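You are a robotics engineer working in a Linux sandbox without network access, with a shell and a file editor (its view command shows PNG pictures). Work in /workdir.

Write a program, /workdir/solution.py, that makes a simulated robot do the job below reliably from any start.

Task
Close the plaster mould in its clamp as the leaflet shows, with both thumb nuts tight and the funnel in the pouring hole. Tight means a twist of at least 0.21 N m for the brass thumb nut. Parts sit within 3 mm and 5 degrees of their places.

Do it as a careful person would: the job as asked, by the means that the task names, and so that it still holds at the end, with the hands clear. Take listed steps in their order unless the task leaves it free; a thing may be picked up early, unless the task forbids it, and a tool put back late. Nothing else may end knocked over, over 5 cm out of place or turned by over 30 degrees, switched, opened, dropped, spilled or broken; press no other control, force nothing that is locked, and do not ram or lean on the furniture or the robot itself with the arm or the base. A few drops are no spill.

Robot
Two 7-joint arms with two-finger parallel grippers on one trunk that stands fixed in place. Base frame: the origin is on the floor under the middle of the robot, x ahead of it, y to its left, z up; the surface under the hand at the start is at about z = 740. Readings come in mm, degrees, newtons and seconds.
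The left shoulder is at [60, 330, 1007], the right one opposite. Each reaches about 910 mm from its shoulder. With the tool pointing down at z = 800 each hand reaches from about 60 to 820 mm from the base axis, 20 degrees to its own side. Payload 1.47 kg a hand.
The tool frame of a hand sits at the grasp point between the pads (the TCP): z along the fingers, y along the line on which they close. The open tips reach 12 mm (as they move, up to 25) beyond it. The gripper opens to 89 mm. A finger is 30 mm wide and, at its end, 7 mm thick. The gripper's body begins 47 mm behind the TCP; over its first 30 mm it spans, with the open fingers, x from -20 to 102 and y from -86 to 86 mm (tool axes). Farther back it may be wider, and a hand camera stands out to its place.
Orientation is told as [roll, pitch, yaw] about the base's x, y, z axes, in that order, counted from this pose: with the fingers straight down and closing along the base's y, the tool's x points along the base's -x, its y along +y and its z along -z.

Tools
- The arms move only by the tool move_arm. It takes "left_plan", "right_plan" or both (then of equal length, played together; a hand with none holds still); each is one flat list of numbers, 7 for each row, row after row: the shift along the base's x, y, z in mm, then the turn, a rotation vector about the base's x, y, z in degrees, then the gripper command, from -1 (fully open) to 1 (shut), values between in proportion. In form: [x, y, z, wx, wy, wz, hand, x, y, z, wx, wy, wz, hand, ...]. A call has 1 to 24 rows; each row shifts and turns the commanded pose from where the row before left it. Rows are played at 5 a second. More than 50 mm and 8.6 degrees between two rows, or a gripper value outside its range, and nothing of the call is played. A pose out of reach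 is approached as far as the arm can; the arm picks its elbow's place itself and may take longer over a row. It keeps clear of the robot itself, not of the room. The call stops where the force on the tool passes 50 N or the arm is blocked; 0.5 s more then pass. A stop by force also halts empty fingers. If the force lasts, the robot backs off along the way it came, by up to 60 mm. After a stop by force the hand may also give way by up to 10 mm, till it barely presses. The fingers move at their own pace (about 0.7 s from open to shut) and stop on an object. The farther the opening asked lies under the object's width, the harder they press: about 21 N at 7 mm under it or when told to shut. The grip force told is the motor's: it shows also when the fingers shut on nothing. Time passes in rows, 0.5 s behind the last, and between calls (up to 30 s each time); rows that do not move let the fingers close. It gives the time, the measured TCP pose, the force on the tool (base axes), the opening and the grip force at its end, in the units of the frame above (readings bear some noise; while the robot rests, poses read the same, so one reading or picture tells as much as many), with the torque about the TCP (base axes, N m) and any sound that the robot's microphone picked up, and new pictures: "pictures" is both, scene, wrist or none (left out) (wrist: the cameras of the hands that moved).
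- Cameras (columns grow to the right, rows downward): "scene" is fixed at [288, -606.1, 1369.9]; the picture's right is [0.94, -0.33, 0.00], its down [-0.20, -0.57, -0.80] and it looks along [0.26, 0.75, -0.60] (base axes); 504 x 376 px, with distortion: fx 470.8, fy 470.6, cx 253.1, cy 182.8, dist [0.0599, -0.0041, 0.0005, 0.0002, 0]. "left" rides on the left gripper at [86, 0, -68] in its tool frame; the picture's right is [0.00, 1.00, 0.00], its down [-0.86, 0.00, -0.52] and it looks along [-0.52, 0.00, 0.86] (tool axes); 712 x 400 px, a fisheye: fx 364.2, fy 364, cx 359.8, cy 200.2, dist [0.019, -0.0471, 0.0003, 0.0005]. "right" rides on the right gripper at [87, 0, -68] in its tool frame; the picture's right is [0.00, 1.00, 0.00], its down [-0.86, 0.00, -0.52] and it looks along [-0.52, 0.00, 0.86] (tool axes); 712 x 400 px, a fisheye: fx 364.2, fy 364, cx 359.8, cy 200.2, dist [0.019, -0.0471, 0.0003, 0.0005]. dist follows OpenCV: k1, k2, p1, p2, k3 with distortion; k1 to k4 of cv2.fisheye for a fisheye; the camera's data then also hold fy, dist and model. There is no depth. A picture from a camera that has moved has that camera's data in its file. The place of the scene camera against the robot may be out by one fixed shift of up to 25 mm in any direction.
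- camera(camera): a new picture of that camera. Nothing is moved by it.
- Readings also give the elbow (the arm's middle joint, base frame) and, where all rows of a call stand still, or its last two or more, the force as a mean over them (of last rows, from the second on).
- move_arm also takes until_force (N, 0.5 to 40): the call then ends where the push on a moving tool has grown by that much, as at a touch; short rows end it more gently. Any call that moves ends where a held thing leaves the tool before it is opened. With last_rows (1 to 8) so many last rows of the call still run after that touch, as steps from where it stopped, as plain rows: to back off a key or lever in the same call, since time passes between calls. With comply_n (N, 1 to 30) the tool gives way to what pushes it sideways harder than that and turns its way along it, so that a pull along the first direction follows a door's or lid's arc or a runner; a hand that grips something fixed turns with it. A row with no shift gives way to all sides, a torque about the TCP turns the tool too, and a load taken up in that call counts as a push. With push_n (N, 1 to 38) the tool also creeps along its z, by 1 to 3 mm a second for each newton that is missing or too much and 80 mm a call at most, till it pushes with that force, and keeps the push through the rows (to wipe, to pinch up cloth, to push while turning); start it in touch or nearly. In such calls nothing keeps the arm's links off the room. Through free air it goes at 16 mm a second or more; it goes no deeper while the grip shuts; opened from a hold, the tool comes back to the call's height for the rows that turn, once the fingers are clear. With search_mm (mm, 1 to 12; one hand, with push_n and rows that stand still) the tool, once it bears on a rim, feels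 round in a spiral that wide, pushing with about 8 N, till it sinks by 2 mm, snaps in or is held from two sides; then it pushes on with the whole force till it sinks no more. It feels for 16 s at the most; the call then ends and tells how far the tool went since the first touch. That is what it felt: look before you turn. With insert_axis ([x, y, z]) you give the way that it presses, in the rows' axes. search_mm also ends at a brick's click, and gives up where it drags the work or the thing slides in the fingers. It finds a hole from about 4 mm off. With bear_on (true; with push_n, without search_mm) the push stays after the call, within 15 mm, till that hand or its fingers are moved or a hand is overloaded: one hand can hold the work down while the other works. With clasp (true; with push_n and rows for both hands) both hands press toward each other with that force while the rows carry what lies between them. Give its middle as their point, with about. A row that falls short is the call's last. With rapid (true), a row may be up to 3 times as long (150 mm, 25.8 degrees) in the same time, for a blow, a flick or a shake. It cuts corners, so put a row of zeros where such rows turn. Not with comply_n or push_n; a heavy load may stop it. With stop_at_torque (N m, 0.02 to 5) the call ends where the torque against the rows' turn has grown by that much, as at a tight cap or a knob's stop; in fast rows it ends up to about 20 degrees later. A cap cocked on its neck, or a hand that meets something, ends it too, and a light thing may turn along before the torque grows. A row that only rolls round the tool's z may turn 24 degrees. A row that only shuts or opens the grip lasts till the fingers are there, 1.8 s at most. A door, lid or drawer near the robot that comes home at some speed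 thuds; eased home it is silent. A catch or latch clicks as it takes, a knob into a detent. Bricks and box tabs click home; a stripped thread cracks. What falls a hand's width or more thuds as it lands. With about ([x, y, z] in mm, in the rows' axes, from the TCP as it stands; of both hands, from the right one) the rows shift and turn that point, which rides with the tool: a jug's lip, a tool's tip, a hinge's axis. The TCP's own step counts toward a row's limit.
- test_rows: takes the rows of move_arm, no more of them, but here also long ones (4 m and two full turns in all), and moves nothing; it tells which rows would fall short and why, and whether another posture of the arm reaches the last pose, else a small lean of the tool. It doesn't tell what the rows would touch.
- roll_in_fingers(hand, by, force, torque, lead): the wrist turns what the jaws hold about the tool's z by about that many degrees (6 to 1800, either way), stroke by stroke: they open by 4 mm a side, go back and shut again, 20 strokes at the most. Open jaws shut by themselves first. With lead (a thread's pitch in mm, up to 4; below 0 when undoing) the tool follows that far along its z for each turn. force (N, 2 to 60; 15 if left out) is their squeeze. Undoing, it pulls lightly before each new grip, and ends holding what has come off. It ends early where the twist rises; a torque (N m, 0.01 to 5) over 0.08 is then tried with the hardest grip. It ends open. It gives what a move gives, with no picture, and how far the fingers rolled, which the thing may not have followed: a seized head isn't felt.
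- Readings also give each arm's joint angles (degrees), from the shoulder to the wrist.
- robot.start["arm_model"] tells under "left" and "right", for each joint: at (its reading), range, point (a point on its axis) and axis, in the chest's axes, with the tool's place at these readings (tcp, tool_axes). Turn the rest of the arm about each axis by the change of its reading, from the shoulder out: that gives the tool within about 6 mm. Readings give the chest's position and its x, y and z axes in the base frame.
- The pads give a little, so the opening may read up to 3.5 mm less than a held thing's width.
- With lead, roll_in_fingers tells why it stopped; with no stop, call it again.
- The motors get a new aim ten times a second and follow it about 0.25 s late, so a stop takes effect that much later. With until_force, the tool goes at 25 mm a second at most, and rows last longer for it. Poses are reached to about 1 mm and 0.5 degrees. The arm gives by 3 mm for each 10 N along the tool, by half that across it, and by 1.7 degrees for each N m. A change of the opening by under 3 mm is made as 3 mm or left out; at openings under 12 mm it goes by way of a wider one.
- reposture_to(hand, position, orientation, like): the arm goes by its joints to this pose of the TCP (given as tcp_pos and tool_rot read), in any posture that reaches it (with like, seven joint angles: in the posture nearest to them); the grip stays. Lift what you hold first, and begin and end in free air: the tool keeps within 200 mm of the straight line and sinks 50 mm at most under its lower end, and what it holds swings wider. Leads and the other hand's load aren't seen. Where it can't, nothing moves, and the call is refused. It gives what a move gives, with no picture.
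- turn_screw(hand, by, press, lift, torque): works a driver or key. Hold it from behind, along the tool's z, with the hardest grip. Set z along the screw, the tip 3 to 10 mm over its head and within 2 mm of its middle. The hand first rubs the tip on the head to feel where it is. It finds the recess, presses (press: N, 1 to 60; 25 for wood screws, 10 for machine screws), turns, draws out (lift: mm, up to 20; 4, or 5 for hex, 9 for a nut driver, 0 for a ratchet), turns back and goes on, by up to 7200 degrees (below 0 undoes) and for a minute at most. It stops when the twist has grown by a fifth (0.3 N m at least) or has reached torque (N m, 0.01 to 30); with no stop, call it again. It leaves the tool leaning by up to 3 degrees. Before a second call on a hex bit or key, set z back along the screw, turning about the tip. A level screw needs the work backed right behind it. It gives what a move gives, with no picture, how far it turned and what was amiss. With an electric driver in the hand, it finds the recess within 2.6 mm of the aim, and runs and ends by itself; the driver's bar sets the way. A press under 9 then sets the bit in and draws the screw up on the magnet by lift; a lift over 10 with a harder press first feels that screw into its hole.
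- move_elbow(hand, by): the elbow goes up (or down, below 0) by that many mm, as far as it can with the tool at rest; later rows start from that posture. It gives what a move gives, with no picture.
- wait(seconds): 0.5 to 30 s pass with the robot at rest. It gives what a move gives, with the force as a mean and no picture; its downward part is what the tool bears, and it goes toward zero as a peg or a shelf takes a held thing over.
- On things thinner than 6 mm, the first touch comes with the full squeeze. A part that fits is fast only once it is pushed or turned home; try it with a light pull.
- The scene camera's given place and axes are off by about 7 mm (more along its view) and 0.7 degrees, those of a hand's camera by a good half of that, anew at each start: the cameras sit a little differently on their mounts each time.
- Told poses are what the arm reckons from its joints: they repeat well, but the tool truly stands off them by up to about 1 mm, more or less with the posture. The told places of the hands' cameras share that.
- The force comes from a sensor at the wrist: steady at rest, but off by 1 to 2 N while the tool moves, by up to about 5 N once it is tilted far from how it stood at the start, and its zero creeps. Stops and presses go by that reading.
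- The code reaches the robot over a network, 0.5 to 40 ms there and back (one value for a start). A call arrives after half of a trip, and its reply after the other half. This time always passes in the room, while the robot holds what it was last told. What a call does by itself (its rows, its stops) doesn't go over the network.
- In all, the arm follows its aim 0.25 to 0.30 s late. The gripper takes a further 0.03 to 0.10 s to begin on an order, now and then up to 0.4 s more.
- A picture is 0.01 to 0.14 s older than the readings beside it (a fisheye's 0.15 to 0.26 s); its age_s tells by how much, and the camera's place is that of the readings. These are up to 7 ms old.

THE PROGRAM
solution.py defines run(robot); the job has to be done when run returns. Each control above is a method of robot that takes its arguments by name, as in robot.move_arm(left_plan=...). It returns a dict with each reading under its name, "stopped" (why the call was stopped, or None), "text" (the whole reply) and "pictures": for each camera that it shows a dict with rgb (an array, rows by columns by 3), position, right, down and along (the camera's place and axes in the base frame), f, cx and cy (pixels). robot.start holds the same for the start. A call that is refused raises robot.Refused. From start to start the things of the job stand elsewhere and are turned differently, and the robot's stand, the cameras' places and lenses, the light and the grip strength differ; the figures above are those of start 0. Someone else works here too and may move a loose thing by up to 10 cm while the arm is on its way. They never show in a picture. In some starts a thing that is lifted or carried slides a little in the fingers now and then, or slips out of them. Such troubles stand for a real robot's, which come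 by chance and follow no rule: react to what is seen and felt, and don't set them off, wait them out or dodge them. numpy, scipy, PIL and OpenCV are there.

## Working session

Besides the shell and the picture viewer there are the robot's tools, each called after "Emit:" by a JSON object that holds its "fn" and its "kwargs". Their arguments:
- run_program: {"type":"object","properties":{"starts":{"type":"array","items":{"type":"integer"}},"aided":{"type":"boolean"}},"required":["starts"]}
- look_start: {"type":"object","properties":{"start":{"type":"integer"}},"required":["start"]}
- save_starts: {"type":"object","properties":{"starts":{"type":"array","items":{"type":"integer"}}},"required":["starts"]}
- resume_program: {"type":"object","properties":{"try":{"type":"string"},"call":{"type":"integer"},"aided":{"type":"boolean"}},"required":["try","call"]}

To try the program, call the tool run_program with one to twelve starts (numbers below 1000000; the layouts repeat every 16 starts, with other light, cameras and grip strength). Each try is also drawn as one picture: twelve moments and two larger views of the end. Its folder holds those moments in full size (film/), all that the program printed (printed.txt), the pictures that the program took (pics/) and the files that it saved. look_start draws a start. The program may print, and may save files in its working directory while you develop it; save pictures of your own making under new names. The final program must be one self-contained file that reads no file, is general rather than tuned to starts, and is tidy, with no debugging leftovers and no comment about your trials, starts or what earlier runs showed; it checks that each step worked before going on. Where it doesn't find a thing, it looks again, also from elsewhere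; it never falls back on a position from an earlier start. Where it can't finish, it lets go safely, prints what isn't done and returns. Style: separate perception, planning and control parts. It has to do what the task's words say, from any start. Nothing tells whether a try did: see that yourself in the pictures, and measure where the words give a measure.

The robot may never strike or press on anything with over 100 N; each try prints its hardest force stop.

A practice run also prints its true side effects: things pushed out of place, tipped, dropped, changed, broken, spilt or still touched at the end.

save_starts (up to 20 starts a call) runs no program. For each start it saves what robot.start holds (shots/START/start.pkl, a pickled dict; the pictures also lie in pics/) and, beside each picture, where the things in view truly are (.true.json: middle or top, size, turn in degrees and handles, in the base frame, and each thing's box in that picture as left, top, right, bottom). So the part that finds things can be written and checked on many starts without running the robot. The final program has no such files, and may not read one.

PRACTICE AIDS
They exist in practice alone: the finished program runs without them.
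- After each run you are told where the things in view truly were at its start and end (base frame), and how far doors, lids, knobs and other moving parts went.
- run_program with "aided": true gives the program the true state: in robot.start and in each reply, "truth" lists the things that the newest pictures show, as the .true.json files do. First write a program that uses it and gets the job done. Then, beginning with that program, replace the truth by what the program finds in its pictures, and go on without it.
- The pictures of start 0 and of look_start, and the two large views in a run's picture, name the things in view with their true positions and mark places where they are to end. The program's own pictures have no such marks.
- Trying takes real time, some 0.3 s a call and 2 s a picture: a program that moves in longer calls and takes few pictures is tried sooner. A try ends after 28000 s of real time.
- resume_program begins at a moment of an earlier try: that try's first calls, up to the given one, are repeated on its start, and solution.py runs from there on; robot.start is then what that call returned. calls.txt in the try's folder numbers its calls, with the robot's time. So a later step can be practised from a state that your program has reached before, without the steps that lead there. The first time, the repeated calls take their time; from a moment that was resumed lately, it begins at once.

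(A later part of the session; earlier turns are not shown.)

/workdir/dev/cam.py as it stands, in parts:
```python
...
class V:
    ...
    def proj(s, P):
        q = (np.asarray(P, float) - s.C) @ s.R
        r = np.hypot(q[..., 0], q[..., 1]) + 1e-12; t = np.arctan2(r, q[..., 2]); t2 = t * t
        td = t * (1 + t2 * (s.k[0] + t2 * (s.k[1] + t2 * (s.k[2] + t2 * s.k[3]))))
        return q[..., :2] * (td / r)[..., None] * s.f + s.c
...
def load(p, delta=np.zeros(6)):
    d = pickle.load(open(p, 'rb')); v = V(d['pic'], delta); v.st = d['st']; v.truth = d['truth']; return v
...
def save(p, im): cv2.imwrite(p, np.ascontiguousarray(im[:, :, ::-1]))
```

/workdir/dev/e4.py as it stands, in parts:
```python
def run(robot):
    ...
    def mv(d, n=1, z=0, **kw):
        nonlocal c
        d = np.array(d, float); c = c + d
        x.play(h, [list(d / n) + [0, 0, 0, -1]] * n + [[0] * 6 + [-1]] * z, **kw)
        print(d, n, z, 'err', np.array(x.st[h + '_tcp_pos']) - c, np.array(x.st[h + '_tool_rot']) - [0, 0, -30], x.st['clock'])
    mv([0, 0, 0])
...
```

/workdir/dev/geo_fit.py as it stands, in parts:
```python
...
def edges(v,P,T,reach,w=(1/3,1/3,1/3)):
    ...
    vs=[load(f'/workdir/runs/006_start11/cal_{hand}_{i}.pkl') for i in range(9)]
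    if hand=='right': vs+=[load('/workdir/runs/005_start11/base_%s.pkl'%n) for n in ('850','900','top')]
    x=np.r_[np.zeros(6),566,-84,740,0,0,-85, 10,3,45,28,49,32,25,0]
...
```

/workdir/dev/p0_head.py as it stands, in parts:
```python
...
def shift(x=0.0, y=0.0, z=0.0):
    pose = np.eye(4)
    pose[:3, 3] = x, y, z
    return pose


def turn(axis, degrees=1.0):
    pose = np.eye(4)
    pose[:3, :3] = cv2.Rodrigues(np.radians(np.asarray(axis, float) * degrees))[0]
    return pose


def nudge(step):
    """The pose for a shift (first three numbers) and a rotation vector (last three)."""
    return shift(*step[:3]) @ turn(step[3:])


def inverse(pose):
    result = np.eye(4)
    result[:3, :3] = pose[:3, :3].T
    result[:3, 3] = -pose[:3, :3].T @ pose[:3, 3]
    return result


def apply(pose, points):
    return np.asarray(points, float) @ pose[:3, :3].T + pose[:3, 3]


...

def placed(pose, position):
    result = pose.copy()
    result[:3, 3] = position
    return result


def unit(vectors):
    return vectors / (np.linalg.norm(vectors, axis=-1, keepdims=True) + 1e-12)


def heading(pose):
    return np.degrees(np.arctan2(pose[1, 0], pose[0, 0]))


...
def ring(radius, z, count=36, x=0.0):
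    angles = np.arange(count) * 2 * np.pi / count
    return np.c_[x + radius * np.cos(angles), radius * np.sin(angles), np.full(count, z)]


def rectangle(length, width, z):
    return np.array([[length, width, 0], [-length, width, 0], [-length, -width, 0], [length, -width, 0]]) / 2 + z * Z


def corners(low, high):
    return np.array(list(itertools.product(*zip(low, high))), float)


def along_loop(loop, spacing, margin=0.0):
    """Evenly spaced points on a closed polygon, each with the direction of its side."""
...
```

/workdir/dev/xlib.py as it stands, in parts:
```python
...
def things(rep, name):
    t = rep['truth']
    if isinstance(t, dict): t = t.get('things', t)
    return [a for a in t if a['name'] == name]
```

View /workdir/pics/r3.png

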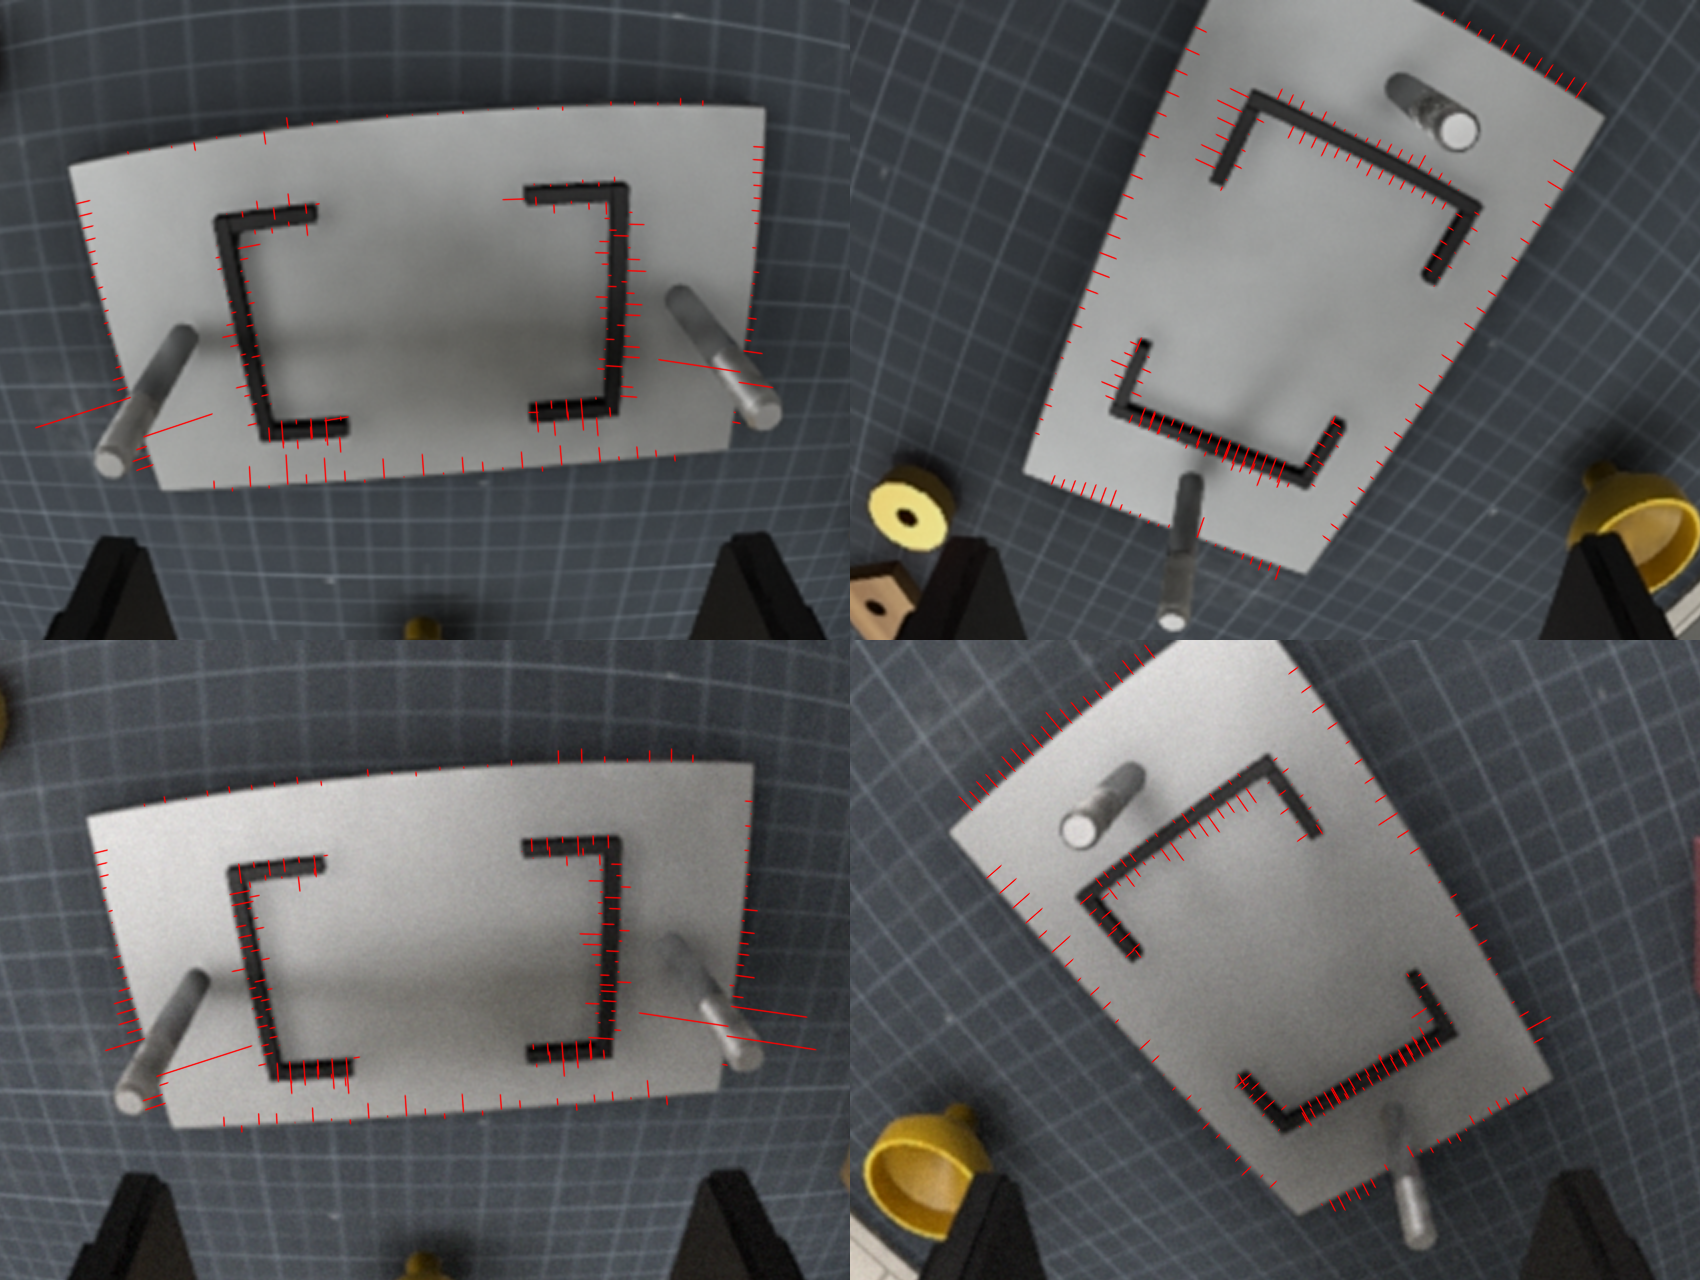

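```bash
cd /workdir/dev; cat > col.py <<'E'
from cam import *
np.set_printoptions(precision=2,suppress=True,linewidth=160)
import collections
acc=collections.defaultdict(list)
for s in range(16):
    st=pickle.load(open(f'/workdir/shots/{s}/start.pkl','rb')); line=''
    for h in ('left','right'):
        v=V(st['pictures'][h]); im=cv2.GaussianBlur(v.rgb.astype(np.float32),(0,0),1)
        mat=np.median(im[20:250,150:560].reshape(-1,3),0)
        noise=np.std((v.rgb.astype(np.float32)-im)[330:370,150:190]); fing=np.median(im[330:360,190:205].reshape(-1,3),0)
        line+=f'{h} mat {mat.round()} {(mat/mat[1])[[0,2]]} fing {fing.round()} n {noise:.1f} | '
        for t in json.load(open(f'/workdir/shots/{s}/pics/000_{h}.true.json'))['things']:
            if 'box' not in t: continue
            l,tp,r,b=t['box']
            if b>265 or l<80 or r>640: continue
            px=im[max(tp,0):b+1,l:r+1].reshape(-1,3)/(mat/mat[1])*[0.88,1,1.15]
            warm=(px[:,0]-px[:,2])/px.sum(1)
            n=t['name']
            m=warm<-0.2 if 'blue' in n else px[:,1]>1.8*mat[1] if 'base' in n else warm>0.02
            if m.sum()>10:
                p=px[m]; c=p/p.sum(1,keepdims=True)
                acc[n].append(np.r_[np.median(p,0),np.median((p[:,0]-p[:,2])/p.sum(1)),np.median((p[:,1]-p[:,2])/p.sum(1)),np.median((p[:,0]-p[:,1])/p.sum(1)),np.median(p[:,1])/mat[1]])
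    print(s,line)
for n,a in acc.items():
    a=np.array(a); print(n,len(a)); print(np.percentile(a,[0,50,100],axis=0))
E
python3 col.py
```

```text
0 left mat [ 86.  95. 100.] [0.91 1.06] fing [44. 43. 40.] n 3.4 | right mat [ 99.  99. 100.] [0.99 1.  ] fing [42. 38. 33.] n 8.4 | 
1 left mat [63. 67. 71.] [0.93 1.06] fing [29. 27. 25.] n 1.6 | right mat [81. 86. 92.] [0.94 1.07] fing [27. 26. 24.] n 5.0 | 
2 left mat [71. 73. 77.] [0.97 1.04] fing [34. 31. 29.] n 4.8 | right mat [89. 90. 92.] [0.99 1.03] fing [37. 34. 30.] n 5.3 | 
3 left mat [66. 71. 77.] [0.93 1.08] fing [33. 33. 31.] n 4.1 | right mat [ 91.  97. 106.] [0.93 1.09] fing [39. 37. 35.] n 2.6 | 
4 left mat [ 93.  98. 105.] [0.94 1.06] fing [46. 44. 42.] n 1.9 | right mat [ 98. 105. 112.] [0.94 1.07] fing [45. 43. 40.] n 5.2 | 
5 left mat [53. 64. 76.] [0.83 1.18] fing [23. 25. 27.] n 5.4 | right mat [ 82.  94. 108.] [0.87 1.15] fing [33. 35. 36.] n 4.7 | 
6 left mat [70. 77. 84.] [0.91 1.1 ] fing [35. 35. 34.] n 2.2 | right mat [86. 91. 99.] [0.94 1.09] fing [38. 37. 36.] n 5.8 | 
7 left mat [77. 83. 92.] [0.93 1.11] fing [37. 35. 35.] n 3.9 | right mat [ 88.  95. 103.] [0.93 1.08] fing [41. 40. 38.] n 3.4 | 
8 left mat [81. 89. 98.] [0.92 1.11] fing [38. 37. 36.] n 1.9 | right mat [ 95. 107. 121.] [0.88 1.13] fing [41. 42. 41.] n 2.4 | 
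9 left mat [69. 75. 79.] [0.92 1.05] fing [20. 20. 18.] n 8.1 | right mat [79. 88. 96.] [0.9  1.09] fing [36. 36. 35.] n 5.6 | 
10 left mat [64. 69. 73.] [0.92 1.06] fing [36. 35. 32.] n 3.3 | right mat [75. 80. 85.] [0.94 1.06] fing [34. 33. 30.] n 1.0 | 
11 left mat [64. 68. 72.] [0.94 1.07] fing [18. 17. 16.] n 6.3 | right mat [83. 89. 95.] [0.93 1.07] fing [37. 36. 33.] n 7.0 | 
12 left mat [72. 76. 77.] [0.96 1.01] fing [35. 33. 29.] n 2.4 | right mat [93. 95. 99.] [0.97 1.04] fing [41. 38. 34.] n 2.1 | 
13 left mat [107. 108. 110.] [0.99 1.01] fing [59. 54. 47.] n 2.5 | right mat [87. 87. 86.] [1.   0.99] fing [46. 42. 37.] n 1.6 | 
14 left mat [71. 74. 79.] [0.95 1.06] fing [32. 30. 29.] n 1.9 | right mat [ 82.  98. 114.] [0.83 1.16] fing [37. 41. 41.] n 1.4 | 
15 left mat [69. 72. 78.] [0.96 1.08] fing [33. 31. 29.] n 2.0 | right mat [77. 86. 96.] [0.9  1.11] fing [32. 32. 31.] n 1.3 | 
blue mould half 13
[[ 74.96 128.2  170.46  -0.28  -0.13  -0.15   1.56]
 [ 92.06 149.88 203.11  -0.25  -0.12  -0.14   1.99]
 [117.51 186.27 248.94  -0.24  -0.11  -0.12   2.11]]
pink mould half 16
[[ 76.69  51.36  58.9    0.02  -0.05   0.07   0.52]
 [198.57 151.35 172.3    0.05  -0.04   0.09   1.84]
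 [268.75 215.04 241.7    0.1   -0.03   0.14   2.18]]
brass guide pin 24
[[ 71.9   65.09  45.23   0.07   0.07   0.01   0.78]
 [ 88.71  82.84  59.22   0.15   0.12   0.03   1.02]
 [141.44 130.79  91.78   0.18   0.14   0.05   1.63]]
small yellow funnel 19
[[ 84.21  68.11  21.44   0.31   0.24   0.07   1.06]
 [138.9  113.12  37.1    0.34   0.26   0.08   1.36]
 [167.25 136.11  49.41   0.4    0.29   0.11   1.43]]
brass thumb nut 24
[[114.17 102.86  65.18   0.03   0.04  -0.03   1.17]
 [181.56 173.61 118.82   0.18   0.15   0.02   2.12]
 [224.81 243.87 181.94   0.22   0.17   0.05   3.07]]
short upright panel 19
[[ 80.43  70.44  57.43   0.08   0.04   0.03   0.79]
 [ 97.3   86.12  73.01   0.09   0.06   0.04   0.95]
 [114.26 103.77  85.77   0.12   0.07   0.05   1.07]]
mould clamp base 21
[[153.08 162.11 172.75  -0.06  -0.04  -0.03   1.88]
 [176.79 188.46 200.66  -0.04  -0.02  -0.02   2.05]
 [237.75 254.37 274.96  -0.03  -0.02  -0.02   2.86]]
pin holder 8
[[160.31 140.78 104.42   0.1    0.08   0.03   1.75]
 [179.65 162.58 120.98   0.11   0.08   0.03   2.2 ]
 [218.07 198.13 147.61   0.12   0.08   0.04   2.37]]
clamp bar 6
[[179.83 149.34 112.33   0.1    0.08   0.03   1.75]
 [191.81 158.92 118.99   0.15   0.08   0.06   1.84]
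 [226.22 205.08 156.32   0.16   0.09   0.07   1.9 ]]
long back panel 1
[[93.08 85.08 71.87  0.08  0.05  0.03  0.98]
 [93.08 85.08 71.87  0.08  0.05  0.03  0.98]
 [93.08 85.08 71.87  0.08  0.05  0.03  0.98]]
panel holder 1
[[99.77 86.01 74.55  0.09  0.05  0.05  0.99]
 [99.77 86.01 74.55  0.09  0.05  0.05  0.99]
 [99.77 86.01 74.55  0.09  0.05  0.05  0.99]]
```

```bash
cd /workdir/dev; cat > geo4.py <<'E'
from geo_fit import *
D='/workdir/runs/005_start11/'
dl={h:np.load(f'delta11_{h}.npy') for h in ('left','right')}
def sil(V3,eye,sp=0.7):
    ax=unit(V3.mean(0)-eye); u=unit(np.cross(ax,[0.1,0.9,0.3])); w=np.cross(u,ax); d=V3-eye
    pl=np.c_[d@u,d@w]/(d@ax)[:,None]
    return along_loop(V3[cv2.convexHull(np.float32(pl*1000),returnPoints=False)[:,0]],sp)
# side views: rectify on the vertical plane through the part's axis
def side(v,c,half=25,h=(-5,45),ppm=8):
    d=unit((np.r_[c,0]-v.C)*[1,1,0]); r=np.cross(d,Z)
    U,W=np.meshgrid(np.arange(-half,half,1/ppm),np.arange(h[1],h[0],-1/ppm))
    uv=v.proj(np.r_[c,740]+U[...,None]*r+W[...,None]*Z).astype(np.float32)
    im=cv2.remap(v.rgb,uv[...,0],uv[...,1],cv2.INTER_CUBIC); im=np.uint8(255*(im/255.)**0.7)
    for z in range(0,45,10): cv2.line(im,(0,int((h[1]-z)*ppm)),(30,int((h[1]-z)*ppm)),(255,0,0),1)
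    for u in range(-20,25,10): cv2.line(im,(int((u+half)*ppm),0),(int((u+half)*ppm),20),(255,0,0),1)
    print('elev',np.degrees(np.arctan2(v.C[2]-755,np.linalg.norm(v.C[:2]-c))))
    return im
a=side(load(D+'base_side.pkl',dl['right']),np.array([694,-86]))
b=side(load(D+'nut_side.pkl',dl['right']),np.array([492,-211]))
c=side(load(D+'pin_side.pkl',dl['left']),np.array([551,234]))
d=side(load('/workdir/runs/004_start11/leaf7.pkl',dl['right']),np.array([694,-86]))
e=side(load(D+'pin_side.pkl',dl['left']),np.array([694,-86]))
f=side(load(D+'base_side.pkl',dl['right']),np.array([566+64*np.cos(np.radians(-85.4)),-84+64*np.sin(np.radians(-85.4))]),h=(25,75))
save('/workdir/pics/r4.png',np.vstack([np.hstack([a,b,c]),np.hstack([d,e,f])]))
def block(names,hand,c,yaw,g0,w,kind):
    vs=[load(D+n+'.pkl',dl[hand]) for n in names]
    x=np.r_[np.tile([*c,yaw],len(vs)),g0,0]; n3=4*len(vs)
    def model(g):
        L,W,H={'blue':(88,54,18),'pink':(88,54,18),'bar':(160,40,10)}[kind]
        P,T=along_loop(rectangle(L,W,H),2,3); Ps=[P];Ts=[T]
        for xx,r in ((g[0],g[1]),(-g[0],g[1]))+(((0,g[2]),) if kind!='blue' else ()):
            p=ring(r,H,24,xx); Ps.append(p); Ts.append(-np.cross(Z,unit(p-[xx,0,H])))
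        if kind=='blue':
            p,t=along_loop(rectangle(2,2,0)[::-1],0.1,0.2); Ps.append(p*[g[2],g[3],1]+[0,0,H]); Ts.append(t)
        return np.vstack(Ps),np.vstack(Ts)
    po=lambda x,i:shift(*x[4*i:4*i+3])@turn(Z,x[4*i+3])
    for reach in (8,4,2,2):
        P,T=model(x[n3:]); obs=[edges(v,apply(po(x,i),P),T@po(x,i)[:3,:3].T,reach,w) for i,v in enumerate(vs)]
        def res(x):
            P,_=model(x[n3:]); return np.concatenate([(((v.proj(apply(po(x,i),P))-o[0])*o[1]).sum(1))[o[2]] for i,(v,o) in enumerate(zip(vs,obs))])
        x=least_squares(res,x,loss='soft_l1',f_scale=0.3).x
    print(kind,x[:n3].reshape(-1,4),x[n3:],np.median(np.abs(res(x))))
block(['blue_850','blue_810','blue_top'],'left',(713,157,740),-79,[33,5.3,22,18],(-1,.2,1),'blue')
block(['pink_850','pink_800','pink_top'],'right',(401,-14,740),-16,[33,5.5,7],(1.4,-1,0),'pink')
block(['bar_850','bar_800','bar_top'],'right',(533,-324,740),-46,[64,4.8,7],(.6,.6,-1),'bar')
E
python3 geo4.py
```

```text
elev 9.520724724560434
elev 7.275953126718548
elev 10.545121778656945
elev 42.07112015899117
elev 4.431222905717813
elev 13.785356847021392
blue [[711.73 156.45 742.78 -78.61]
 [711.45 155.84 741.74 -78.77]
 [710.49 155.76 741.2  -78.76]] [32.87  5.12 21.86 17.89  0.  ] 0.13744318287195836
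pink [[401.02 -14.11 741.36 -16.52]
 [400.88 -14.01 741.21 -16.47]
 [401.15 -14.53 741.02 -16.61]] [32.94  5.43  6.89  0.  ] 0.10335384851900534
bar [[ 533.2  -324.49  740.47  -46.4 ]
 [ 534.24 -324.56  741.06  -46.38]
 [ 533.3  -323.95  739.93  -46.32]] [64.04  4.75  6.95  0.  ] 0.11903079702985803
```

View /workdir/pics/r4.png

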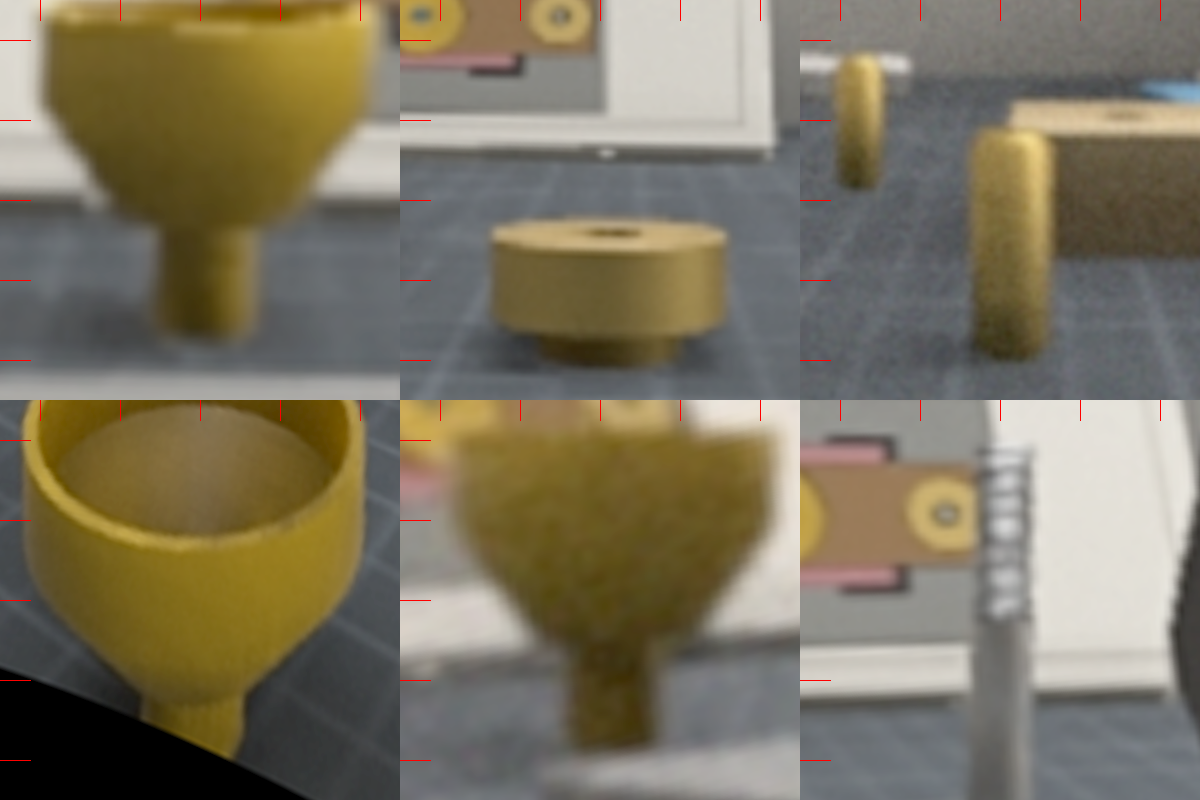

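```bash
cd /workdir/dev; cat > p1_parts.py <<'E'

# ---- The parts. Each has its origin in the middle of its underside, z up as in the leaflet.

LUMINANCE = (0.33, 0.34, 0.33)


def outline(vertices, eye):
    """The vertices on a convex solid's silhouette, anticlockwise as the eye sees them."""
    sight = unit(vertices.mean(axis=0) - eye)
    across = unit(np.cross(sight, np.eye(3)[np.argmin(np.abs(sight))]))
    rays = vertices - eye
    flat = np.c_[rays @ across, rays @ np.cross(across, sight)] / (rays @ sight)[:, None]
    return vertices[cv2.convexHull(np.float32(flat * 1000), returnPoints=False)[:, 0]]


def edge_set(points, directions, tint, drop=0.0):
    """Rows of point, direction, colour weights and height of the wall below the edge.

    Under the colour weights the picture is brighter on the left of the direction.
    """
    return np.c_[points, directions, np.tile([*tint, drop], (len(points), 1))]


class Slab:
    """A flat block with round holes along its middle, given as (x, radius)."""

    turned = False

    def __init__(self, name, colour, tint, size, holes=(), cavity=None):
        self.name, self.colour = name, colour
        self.length, self.width, self.height = size
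        self.solids = [corners((-self.length / 2, -self.width / 2, 0), (self.length / 2, self.width / 2, self.height))]
        self.rests = [np.eye(4)]
        self.rim = edge_set(*along_loop(rectangle(*size), 2.5, 2.0), tint, self.height)
        loops = [along_loop(ring(radius, self.height, x=x)[::-1], 1.5) for x, radius in holes]
        loops += [along_loop(rectangle(*cavity, self.height)[::-1], 3.0, 2.0)] if cavity else []
        self.marks = [edge_set(*loop, tint) for loop in loops]

    def edges(self, eye):
        return np.vstack([self.rim, *self.marks])


class Plate(Slab):
    """The clamp's base: a plate with two black fences and two studs."""

    def __init__(self):
        super().__init__("clamp base", "light", LUMINANCE, (170.0, 100.0, 12.0))
        self.rim[:, 9] = 0.0
        fence = np.array([[24.5, 31.6], [48.6, 31.6], [48.6, -31.6], [24.5, -31.6],
                          [24.5, -28.0], [45.0, -28.0], [45.0, 28.0], [24.5, 28.0]])
        loops = [np.c_[side * fence, np.full(8, self.height)] for side in (1, -1)]
        self.fences = np.vstack([edge_set(*along_loop(loop, 2.5, 2.5), LUMINANCE) for loop in loops])
        for side in (1, -1):
            self.solids.append(np.vstack([ring(4.0, z, 12, side * STUD_X) for z in (0, STUD_TOP)]))
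            self.solids.append(corners((side * 45, -32, 0), (side * 49, 32, 17)))
            self.solids += [corners((side * 24, y * 28, 0), (side * 49, y * 32, 17)) for y in (1, -1)]

    def edges(self, eye):
        fences = self.fences.copy()
        far_side = np.sum(np.cross(Z, fences[:, 3:6]) * (eye - fences[:, :3]), axis=1) < 0
        fences[far_side, 2] += FENCE_HEIGHT
        return np.vstack([self.rim, fences])


class Turned:
    """A round part made of convex pieces, each a list of (z, radius), with circles on its top."""

    turned = True

    def __init__(self, name, colour, tint, pieces, circles, tilts):
        self.name, self.colour, self.tint = name, colour, tint
        self.solids = [np.vstack([ring(radius, z) for z, radius in piece]) for piece in pieces]
        vertices = np.vstack(self.solids)
        self.width, self.height = 2 * vertices[:, 0].max(), vertices[:, 2].max()
        self.length = self.width
        self.circles = circles
        self.rests = [shift(z=-apply(turn(Y, tilt), vertices)[:, 2].min()) @ turn(Y, tilt) for tilt in tilts]

    def edges(self, eye):
        loops = [outline(solid, eye) for solid in self.solids]
        sets = []
        for loop in loops:
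            points, directions = along_loop(loop, 1.2)
            free = np.ones(len(points), bool)
            for other in loops:
                if other is not loop:
                    walls = unit(np.cross(np.roll(other, -1, axis=0) - eye, other - eye))
                    free &= ((points - eye) @ walls.T).min(axis=1) < -1.0
            sets.append(edge_set(points[free], directions[free], self.tint))
        if eye[2] > self.height + 15:
            for radius, sense in self.circles:
                points, directions = along_loop(ring(radius, self.height)[::sense], 1.2)
                near = np.sum(unit(points * (1, 1, 0)) * unit(eye - points), axis=1) > 0.3
                keep = near | (sense < 0)
                sets.append(edge_set(points[keep], directions[keep], LUMINANCE))
        return np.vstack(sets)


STUD_X, STUD_TOP, FENCE_HEIGHT = 64.0, 68.0, 4.6
PIN_X, PIN_DEPTH = 33.0, 14.0
WOOD, BRASS = (0.6, 0.6, -1.0), (0.55, 0.55, -1.0)

BASE = Plate()
BLUE = Slab("blue half", "blue", (-1.0, 0.2, 1.0), (88.0, 54.0, 18.0), [(-PIN_X, 5.2), (PIN_X, 5.2)], (43.8, 35.8))
PINK = Slab("pink half", "pink", (1.4, -1.0, 0.0), (88.0, 54.0, 18.0), [(-PIN_X, 5.5), (0, 7.0), (PIN_X, 5.5)])
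BAR = Slab("clamp bar", "warm", WOOD, (160.0, 40.0, 10.0), [(-STUD_X, 4.8), (0, 7.0), (STUD_X, 4.8)])
HOLDER = Slab("pin holder", "warm", WOOD, (160.0, 48.0, 21.0))
PIN = Turned("guide pin", "warm", BRASS, [[(0, 3.8), (3, 5.0), (25, 5.0), (28, 3.8)]], [], (0, 90))
NUT = Turned("thumb nut", "warm", BRASS, [[(4.5, 14.8), (15, 14.8)], [(0, 9.0), (4.5, 9.0)]],
             [(4.1, -1), (14.8, 1)], (0, 90, 180))
FUNNEL = Turned("funnel", "yellow", BRASS, [[(14.5, 9.0), (30, 21.0), (41, 21.0)], [(0, 6.0), (14.5, 6.0)]],
                [], (0, 63, 180))


@dataclass(eq=False)
class Thing:
    """A part where it was last seen."""

    shape: object
    pose: np.ndarray

    def solids(self):
        return [apply(self.pose, solid) for solid in self.shape.solids]

    def middle(self):
        return apply(self.pose, self.shape.height / 2 * Z)


# ---- The gripper, in its tool frame.

FINGER_HALF_WIDTH = 15.0


def tip_reach(opening):
    """How far the fingertips lie beyond the TCP; they swing on 55 mm links."""
    return np.sqrt(55.0 ** 2 - (opening / 2 - 9.0) ** 2) - 29.2


def finger_boxes(opening):
    """Boxes (low corner, high corner) around both fingers and their links."""
    tip, inner = tip_reach(opening), opening / 2
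    layers = [(0, 18, inner, 8), (18, 36, inner, 13), (36, 50, inner, 22), (50, 73, 0, inner + 38)]
    return [((-FINGER_HALF_WIDTH, min(side * y, side * (y + thick)), tip - far),
             (FINGER_HALF_WIDTH, max(side * y, side * (y + thick)), tip - near))
            for side in (1, -1) for near, far, y, thick in layers]


BODY_BOXES = [((-22, -55, -77), (40, 55, -47)), ((40, -25, -100), (104, 25, -47)),
              ((-45, -55, -150), (70, 55, -77)), ((-85, -30, -170), (-45, 30, -100)),
              ((-55, -55, -290), (55, 55, -150))]

E
cat > p2_percep.py <<'E'

# ======================================================================================
# Perception
# ======================================================================================

NOMINAL_TABLE = 740.0
MAT_COLOUR = np.float32([0.93, 1.0, 1.07])


def told_pose(picture):
    pose = shift(*picture["position"])
    pose[:3, :3] = Rotation.from_matrix(np.array([picture[axis] for axis in ("right", "down", "along")]).T).as_matrix()
    return pose


class Camera:
    """A hand camera: its lens, its told mount, and the corrections that calibration finds."""

    def __init__(self, picture, tool):
        self.focal = np.array([picture["f"], picture.get("fy", picture["f"])])
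        self.centre = np.array([picture["cx"], picture["cy"]])
        self.distortion = np.array(picture["dist"][:4], float)
        self.mount = inverse(tool) @ told_pose(picture)
        self.correction = np.eye(4)
        self.gains = np.ones(3, np.float32)

    def project(self, points):
        """Pixels of points given in the camera's own axes."""
        radius = np.hypot(points[..., 0], points[..., 1]) + 1e-9
        angle = np.minimum(np.arctan2(radius, points[..., 2]), 1.3)
        bent = angle * np.polyval(np.r_[self.distortion[::-1], 1.0], angle ** 2)
        return points[..., :2] * (bent / radius)[..., None] * self.focal + self.centre

    def balance(self, rgb):
        """Take the colour cast from a picture that shows mostly mat."""
        rows, columns = rgb.shape[:2]
        middle = cv2.blur(np.float32(rgb), (5, 5))[:rows * 6 // 10, columns // 5:-columns // 5].reshape(-1, 3)
        cast = np.median(middle / (middle[:, 1:2] + 1e-3), axis=0)
        self.gains = np.float32(MAT_COLOUR / cast)


class View:
    """One picture of a hand camera."""

    def __init__(self, camera, picture, opening):
        self.camera, self.opening = camera, opening
        self.told = told_pose(picture)
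        self.tool = self.told @ inverse(camera.mount)
        self.image = np.float32(picture["rgb"]) * camera.gains

    @property
    def pose(self):
        return self.told @ self.camera.correction

    @property
    def eye(self):
        return self.pose[:3, 3]

    def project(self, points):
        return self.camera.project(apply(inverse(self.pose), points))

    def contains(self, pixels, margin=4):
        rows, columns = self.image.shape[:2]
        inside = np.all((pixels >= margin) & (pixels < (columns - margin, rows - margin)), axis=-1)
        return inside & (np.linalg.norm((pixels - self.camera.centre) / self.camera.focal, axis=-1) < 0.97)

    def sample(self, pixels, image=None, mode=cv2.INTER_LINEAR):
        return cv2.remap(self.image if image is None else image, np.float32(pixels), None, mode)

    def hides(self, points, others=()):
        """Which points lie behind the fingers or behind the given things."""
        boxes = [(self.tool, low, high) for low, high in finger_boxes(self.opening + 1.5)]
        boxes += [(thing.pose, solid.min(axis=0) - 0.7, solid.max(axis=0) + 0.7)
                  for thing in others for solid in thing.shape.solids]
        hidden = np.zeros(len(points), bool)
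        for pose, low, high in boxes:
            eye = apply(inverse(pose), self.eye)
            rays = apply(inverse(pose), points) - eye + 1e-9
            first, second = (np.array(low) - eye) / rays, (np.array(high) - eye) / rays
            enter, leave = np.minimum(first, second).max(axis=1), np.maximum(first, second).min(axis=1)
            hidden |= (enter < leave) & (enter < 0.985) & (leave > 0)
        return hidden

    def cover(self, solids, margin):
        """Mask of the pixels that convex solids take up, grown by a margin in pixels."""
        mask = np.zeros(self.image.shape[:2], np.uint8)
        for solid in solids:
            loop = outline(solid, self.eye)
            fine = np.linspace(loop, np.roll(loop, -1, axis=0), 6, endpoint=False, axis=1).reshape(-1, 3)
            cv2.fillPoly(mask, [np.int32(self.project(fine).round())], 1)
        return cv2.dilate(mask, disc(margin)) > 0

    def finger_cover(self):
        return self.cover([apply(self.tool, corners(*box)) for box in finger_boxes(self.opening)], 12)


def disc(radius):
    return cv2.getStructuringElement(cv2.MORPH_ELLIPSE, (2 * int(radius) + 1,) * 2)


# ---- Fitting a part's edges to pictures


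@dataclass
class Trace:
    """Edge points of a part, and where one picture shows them."""

    points: np.ndarray
    pixels: np.ndarray
    normals: np.ndarray
    found: np.ndarray

    def misses(self, camera, relative):
        return np.sum((camera.project(apply(relative, self.points)) - self.pixels) * self.normals, axis=1)


def trace_edges(view, shape, relative, reach, others):
    """Search across each visible edge, `reach` pixels each way; `relative` is the pose in the camera."""
    edges = shape.edges(inverse(relative)[:3, 3])
    points = edges[:, :3]
    pixels, ahead, foot = (view.camera.project(apply(relative, at)) for at in
                           (points, points + 0.1 * edges[:, 3:6], points - edges[:, 9:] * Z))
    along = unit(ahead - pixels)
    normals = np.c_[-along[:, 1], along[:, 0]]
    wall = np.sum((foot - pixels) * normals, axis=1)
    keep = view.contains(pixels) & ~((wall > 0.5) & (wall < 4.0))
    keep &= ~view.hides(apply(view.pose @ relative, points), others)
    if not keep.any():
        return Trace(points[keep], pixels[keep], normals[keep], keep[keep])
    edges, pixels, along, normals = edges[keep], pixels[keep], along[keep], normals[keep]

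    steps = np.arange(-reach - 2.5, reach + 2.6, 0.5)
    across = pixels[:, None] + normals[:, None] * steps[:, None]
    colours = sum(view.sample(across + side * along[:, None], mode=cv2.INTER_CUBIC) for side in (-1, 0, 1)) / 3
    fall = -2 * ndimage.gaussian_filter1d(np.einsum("nsc,nc->ns", colours, edges[:, 6:9]), 1.6, axis=1, order=1)
    peaks = (fall[:, 1:-1] >= fall[:, :-2]) & (fall[:, 1:-1] > fall[:, 2:]) & (np.abs(steps[1:-1]) <= reach)
    merit = np.where(peaks, fall[:, 1:-1] * (1 - 0.4 * (steps[1:-1] / reach) ** 2), 0)
    rows, best = np.arange(len(edges)), merit.argmax(axis=1) + 1
    before, peak, after = (fall[rows, best + k] for k in (-1, 0, 1))
    place = steps[best] + np.clip(0.25 * (before - after) / np.minimum(before - 2 * peak + after, -1e-6), -0.5, 0.5)
    return Trace(edges[:, :3], pixels + normals * place[:, None], normals, merit.max(axis=1) > 4.0)


def solve_edges(shape, views, relative, slack, reaches, others=(), tolerance=1.0):
    """Find the numbers for which `relative(numbers, view)` lays the part's edges on the pictures.

    `slack` is each number's expected size. Returns them, the share of the visible edge
    points that the pictures confirm, and how many these are.
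    """
    slack = np.asarray(slack, float)
    free = np.flatnonzero(slack)
    numbers = np.zeros(len(slack))
    for reach in reaches:
        traces = [trace_edges(view, shape, relative(numbers, view), reach, others) for view in views]
        found = np.concatenate([trace.found for trace in traces])
        if found.sum() < 10:
            return numbers, 0.0, 0

        def misses(at):
            return np.concatenate([trace.misses(view.camera, relative(at, view)) for trace, view in zip(traces, views)])

        miss = misses(numbers)
        slopes = np.stack([(misses(numbers + 0.01 * np.eye(len(slack))[k]) - miss) / 0.01 for k in free], axis=1)
        step = np.zeros(len(free))
        for spread in np.array([0.6, 0.4, 0.3, 0.2, 0.2]) * reach:
            weights = found / (1 + ((miss + slopes @ step) / spread) ** 2) ** 2
            normal = slopes.T @ (slopes * weights[:, None]) + np.diag(slack[free] ** -2.0)
            step = -np.linalg.solve(normal, slopes.T @ (weights * miss) + numbers[free] / slack[free] ** 2)
        numbers[free] += step
    confirmed = found & (np.abs(misses(numbers)) < tolerance)
    return numbers, confirmed.mean(), int(confirmed.sum())


@dataclass
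class Fit:
    pose: np.ndarray
    support: float
    count: int

    def good(self, support=0.6):
        return self.support >= support and self.count >= 20


def fit_pose(shape, pose, views, slack, reaches=(8, 5, 3, 2, 2), others=(), axes=None, tolerance=1.0):
    """Refine a pose; `slack` is in the given axes (the base's by default) about the part's middle."""
    frame = placed(np.eye(4) if axes is None else axes, apply(pose, shape.height / 2 * Z))
    local = inverse(frame) @ pose
    sights = {view: inverse(view.pose) @ frame for view in views}
    numbers, support, count = solve_edges(shape, views, lambda at, view: sights[view] @ nudge(at) @ local,
                                          slack, reaches, others, tolerance)
    return Fit(frame @ nudge(numbers) @ local, support, count)


def fit_resting(thing, views, height_slack=0.0, **options):
    """Refine the place of a thing that rests on something level."""
    spins = not thing.shape.turned or abs(thing.pose[2, 2]) < 0.99
    return fit_pose(thing.shape, thing.pose, views, (10, 10, height_slack, 0, 0, 10 * spins), **options)


def calibrate(camera, views, base):
    """Correct a camera's mount from pictures of the base, whose height has to be known."""
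    starts = {view: inverse(view.pose) @ base.pose for view in views}
    numbers, support, count = solve_edges(
        BASE, views, lambda at, view: inverse(nudge(at[:6])) @ starts[view] @ nudge(at[6:]),
        (8, 8, 8, 1, 1, 1, 10, 10, 0, 0.02, 0.02, 5), (24, 16, 10, 6, 4, 2, 2), tolerance=1.5)
    fit = Fit(base.pose @ nudge(numbers[6:]), support, count)
    if fit.good():
        camera.correction = camera.correction @ nudge(numbers[:6])
    return fit


# ---- Finding things on the table

CELL = 1.5
AREA_LOW, AREA_HIGH = np.array([240.0, -480.0]), np.array([930.0, 480.0])
GRID = np.stack(np.meshgrid(*(np.arange(low, high, CELL) for low, high in zip(AREA_LOW, AREA_HIGH)),
                            indexing="ij"), axis=-1)


def cells_of(points):
    """Fractional (row, column) on the table's grid."""
    return (points[..., :2] - AREA_LOW) / CELL


def paint(grid, cells, value):
    """Fill the convex hull of the given (row, column) points."""
    hull = cv2.convexHull(np.int32(cells[:, ::-1] * 16))
    cv2.fillConvexPoly(grid, hull, value, shift=4)
    return grid


def colour_evidence(image):
    """For each colour class, how much each pixel looks like it: from -1 to 1."""
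    red, green, blue = cv2.split(cv2.GaussianBlur(image, (0, 0), 0.8))
    total = red + green + blue + 30
    warmth, blueness = (green - blue) / total, (blue - red) / total
    grey = cv2.morphologyEx(green, cv2.MORPH_OPEN, disc(2))
    mat = np.percentile(grey[:len(grey) * 6 // 10], 40)
    evidence = {"warm": (warmth - 0.04) / 0.025,
                "yellow": (warmth - 0.11) / 0.04,
                "blue": (blueness - 0.13) / 0.05,
                "pink": ((red - green) / total - 2 * np.maximum(warmth, 0) - 0.03) / 0.025}
    coloured = np.clip(np.max(list(evidence.values()), axis=0), -1, 1)
    evidence["light"] = 2 * np.log2((grey + 1) / (mat + 1)) - 1.1 - (coloured + 1)
    evidence["any"] = np.maximum(coloured, np.minimum(evidence["light"], (0.03 - blueness) / 0.015))
    return {name: np.float32(np.clip(value, -1, 1)) for name, value in evidence.items()}


class Survey:
    """Pictures of the table from several places, laid out on a level plane just above it."""

    def __init__(self, views, table):
        self.views, self.table, self.level = views, table, table + 9
        self.layers, self.sees = [], []
        plane = np.dstack([GRID, np.full(GRID.shape[:2], self.level)])
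        for view in views:
            pixels = view.project(plane)
            sees = view.contains(pixels) & (view.sample(pixels, np.float32(view.finger_cover())) == 0)
            sees &= np.linalg.norm(plane - view.eye, axis=-1) < 2.0 * (view.eye[2] - self.level)
            self.sees.append(sees)
            self.layers.append({name: view.sample(pixels, value) * sees
                                for name, value in colour_evidence(view.image).items()})
        self.coverage = np.float32(np.sum(self.sees, axis=0))

    def shadow(self, solid, view):
        """Where a solid's vertices fall on the plane, as one view sees them."""
        rays = solid - view.eye
        return cells_of(view.eye + rays * ((self.level - view.eye[2]) / rays[:, 2:]))

    def mean(self, colour):
        return sum(layer[colour] for layer in self.layers) / np.maximum(self.coverage, 1)

    def explain(self, thing):
        """Leave the pixels that show this thing out of further searches."""
        for view, layer in zip(self.views, self.layers):
            mask = np.zeros(GRID.shape[:2], np.uint8)
            for solid in thing.solids():
                paint(mask, self.shadow(solid, view), 1)
            mask = cv2.dilate(mask, disc(2)) > 0
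            for evidence in layer.values():
                evidence[mask] = np.minimum(evidence[mask], 0)

    def watchers(self, point):
        row, column = np.clip(cells_of(point).astype(int), 0, np.array(GRID.shape[:2]) - 1)
        return [k for k, sees in enumerate(self.sees) if sees[row, column]]

    def match(self, shape, pose, span):
        """Slide a pose by up to `span` cells to where the part's shadows best match its colour."""
        middle = apply(pose, shape.height / 2 * Z)
        centre = cells_of(middle).round().astype(int)
        half = int((np.hypot(shape.length, shape.width) / 2 + shape.height + 8) / CELL)
        solids = Thing(shape, pose).solids()[:None if shape.turned else 1]
        watchers = self.watchers(middle)
        score = np.zeros((2 * span + 1,) * 2, np.float32)
        for k in watchers:
            inside = np.zeros((2 * half + 1,) * 2, np.uint8)
            for solid in solids:
                paint(inside, self.shadow(solid, self.views[k]) - centre + half, 1)
            around = cv2.dilate(inside, disc(4)) - cv2.dilate(inside, disc(1))
            kernel = np.float32(inside / max(inside.sum(), 1) - around / max(around.sum(), 1))
            window = cv2.getRectSubPix(self.layers[k][shape.colour], (2 * (half + span) + 1,) * 2,
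                                       (float(centre[1]), float(centre[0])))
            score += cv2.matchTemplate(window, kernel, cv2.TM_CCORR)
        best = np.array(np.unravel_index(score.argmax(), score.shape))
        return score.max() / max(2 * len(watchers), 1), shift(*(best - span) * CELL) @ pose

    def seeds(self, shape):
        """Middles of the tiles that hold enough of the part's colour, and the span to search."""
        span = 14 if shape.turned else 28
        coloured = np.float32(self.mean(shape.colour) > 0.3)
        size = max(3, int(0.5 * shape.width / CELL))
        solid = cv2.blur(coloured, (size, size)) > 0.6
        tiles = np.unique(np.argwhere(solid) // (2 * span), axis=0)
        return AREA_LOW + (2 * tiles + 1) * span * CELL, span

    def candidates(self, shape, rest):
        """Likely poses of a part in one way of resting, the best first."""
        upright = shape.turned and abs(rest[2, 2]) > 0.99
        yaws = [0] if upright else np.arange(0, 360 if shape is FUNNEL else 180, 15 if shape.turned else 10)
        rest = shift(*-apply(rest, shape.height / 2 * Z)[:2]) @ rest
        seeds, span = self.seeds(shape)
        found = []
        for seed in seeds:
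            score, pose = max((self.match(shape, shift(*seed, self.table) @ turn(Z, yaw) @ rest, span)
                               for yaw in yaws), key=lambda item: item[0])
            if score > 0.3:
                found.append((score, pose))
        return sorted(found, key=lambda item: -item[0])

    def confirm(self, shape, pose, others):
        """Fit a candidate's edges in the nearest views and rate it from 0 to 1."""
        middle = apply(pose, shape.height / 2 * Z)
        views = sorted((self.views[k] for k in self.watchers(middle)), key=lambda v: np.linalg.norm(v.eye - middle))
        if not views:
            return 0.0, pose
        reaches = (4, 3, 2) if shape.turned else (14, 10, 6, 4, 3)
        fit = fit_resting(Thing(shape, pose), views[:5], reaches=reaches, others=others, tolerance=1.8)
        return np.sqrt(fit.support * max(self.match(shape, fit.pose, 0)[0], 0)), fit.pose

    def find(self, shape, others=(), least=0.68):
        """The best instance of a part among the pixels not yet explained, or None."""
        best, thing = least, None
        for rest in shape.rests:
            for _, pose in self.candidates(shape, rest)[:4]:
                rating, pose = self.confirm(shape, pose, others)
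                if rating > best:
                    best, thing = rating, Thing(shape, pose)
            if best > 0.9:
                break
        self.rating = best
        return thing

    def clutter(self):
        """Heights above the table of whatever is left unexplained; unseen ground counts as taken."""
        votes = sum(np.float32(layer["any"] > 0) for layer in self.layers)
        taken = cv2.morphologyEx(np.uint8((votes >= 0.75 * self.coverage) & (votes > 0)), cv2.MORPH_OPEN, disc(2))
        labels, count = ndimage.label(ndimage.binary_fill_holes(taken))
        light = self.mean("light") > 0
        heights = np.float32(self.coverage == 0) * 20
        for label in range(1, count + 1):
            patch = labels == label
            inward = cv2.distanceTransform(np.uint8(patch | (self.coverage == 0)), cv2.DIST_L2, 3) * CELL
            leaning_card = patch.sum() * CELL ** 2 > 8000 and light[patch].mean() > 0.5
            heights[patch] = np.minimum(1.6 * inward[patch] + (12 if leaning_card else 70), 280 if leaning_card else 150)
        return heights

E
cat > t_base.py <<'E'
import sys,time,pickle,json
src=''.join(open(f'/workdir/dev/{n}.py').read() for n in ('p0_head','p1_parts','p2_percep')); exec(src)
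np.set_printoptions(precision=2,suppress=True,linewidth=160)
def truth(s):
    out={}
    for c in ['scene','right','left']:
        for t in json.load(open(f'/workdir/shots/{s}/pics/000_{c}.true.json'))['things']: out[(t['name'],tuple(t['centre']))]=t
    return list(out.values())
for s in range(16):
    st=pickle.load(open(f'/workdir/shots/{s}/start.pkl','rb')); views=[]
    for h in ('left','right'):
        tool=shift(*st[h+'_tcp_pos']); tool[:3,:3]=Rotation.from_euler('xyz',st[h+'_tool_rot'],degrees=True).as_matrix(); tool=tool@TOOL_DOWN
        c=Camera(st['pictures'][h],tool); c.balance(st['pictures'][h]['rgb']); views.append(View(c,st['pictures'][h],88.8))
    t=time.time(); tb=[a for a in truth(s) if 'base' in a['name']][0]; line=f'{s} {tb["centre"][:2]} {tb["yaw"]%180}'
    for v in views:
        sv=Survey([v],740); b=sv.find(BASE,least=0.3)
        line+=' | none' if b is None else f' | {b.pose[:2,3]} {heading(b.pose)%180:.0f} r={sv.rating:.2f}'
    print(line,round(time.time()-t,1))
E
python3 t_base.py
```

```text
0 [613.0, 58.0] 90.0 | [611.03  57.96] 91 r=0.84 | [857.6  -58.16] 179 r=0.38 1.4
1 [464.0, 42.0] 14.0 | [459.34  36.86] 14 r=0.88 | [472.55  46.65] 14 r=0.90 1.3
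2 [458.0, -53.0] 1.0 | [461.3 -55.7] 1 r=0.87 | [454.84 -52.49] 1 r=0.83 1.4
3 [575.0, -60.0] 90.0 | [581.96 -52.34] 89 r=0.71 | [572.64 -64.01] 91 r=0.84 1.4
4 [525.0, -67.0] 78.0 | [523.64 -67.4 ] 78 r=0.86 | [524.13 -69.37] 79 r=0.88 1.5
5 [619.0, -11.0] 120.0 | [896.2  160.46] 2 r=0.44 | [598.28  24.88] 120 r=0.34 1.0
6 [562.0, 17.0] 66.0 | [561.38  12.09] 67 r=0.78 | [558.32  18.74] 67 r=0.87 1.6
7 [575.0, 40.0] 90.0 | [576.27  36.44] 90 r=0.84 | [571.91  36.65] 90 r=0.79 1.3
8 [504.0, -5.0] 130.0 | [502.9   -6.47] 130 r=0.92 | [505.34   3.72] 130 r=0.74 1.3
9 [596.0, -65.0] 89.0 | [602.08 -63.43] 90 r=0.77 | [597.13 -70.7 ] 89 r=0.82 1.4
10 [579.0, 9.0] 86.0 | [587.07   5.66] 87 r=0.78 | [576.9    6.15] 86 r=0.89 1.5
11 [566.0, -84.0] 95.0 | [572.69 -77.54] 95 r=0.65 | [563.49 -81.85] 95 r=0.89 1.6
12 [501.0, 16.0] 9.0 | [498.31  14.47] 9 r=0.81 | [503.37  10.4 ] 8 r=0.88 1.2
13 [628.0, -90.0] 94.0 | [ 638.29 -101.89] 96 r=0.67 | [627.13 -96.56] 94 r=0.86 1.7
14 [613.0, -26.0] 89.0 | [607.16 -29.47] 89 r=0.81 | [608.84 -31.85] 90 r=0.76 1.5
15 [478.0, -46.0] 67.0 | [472.74 -42.51] 67 r=0.92 | [471.84 -47.43] 67 r=0.87 1.3
```

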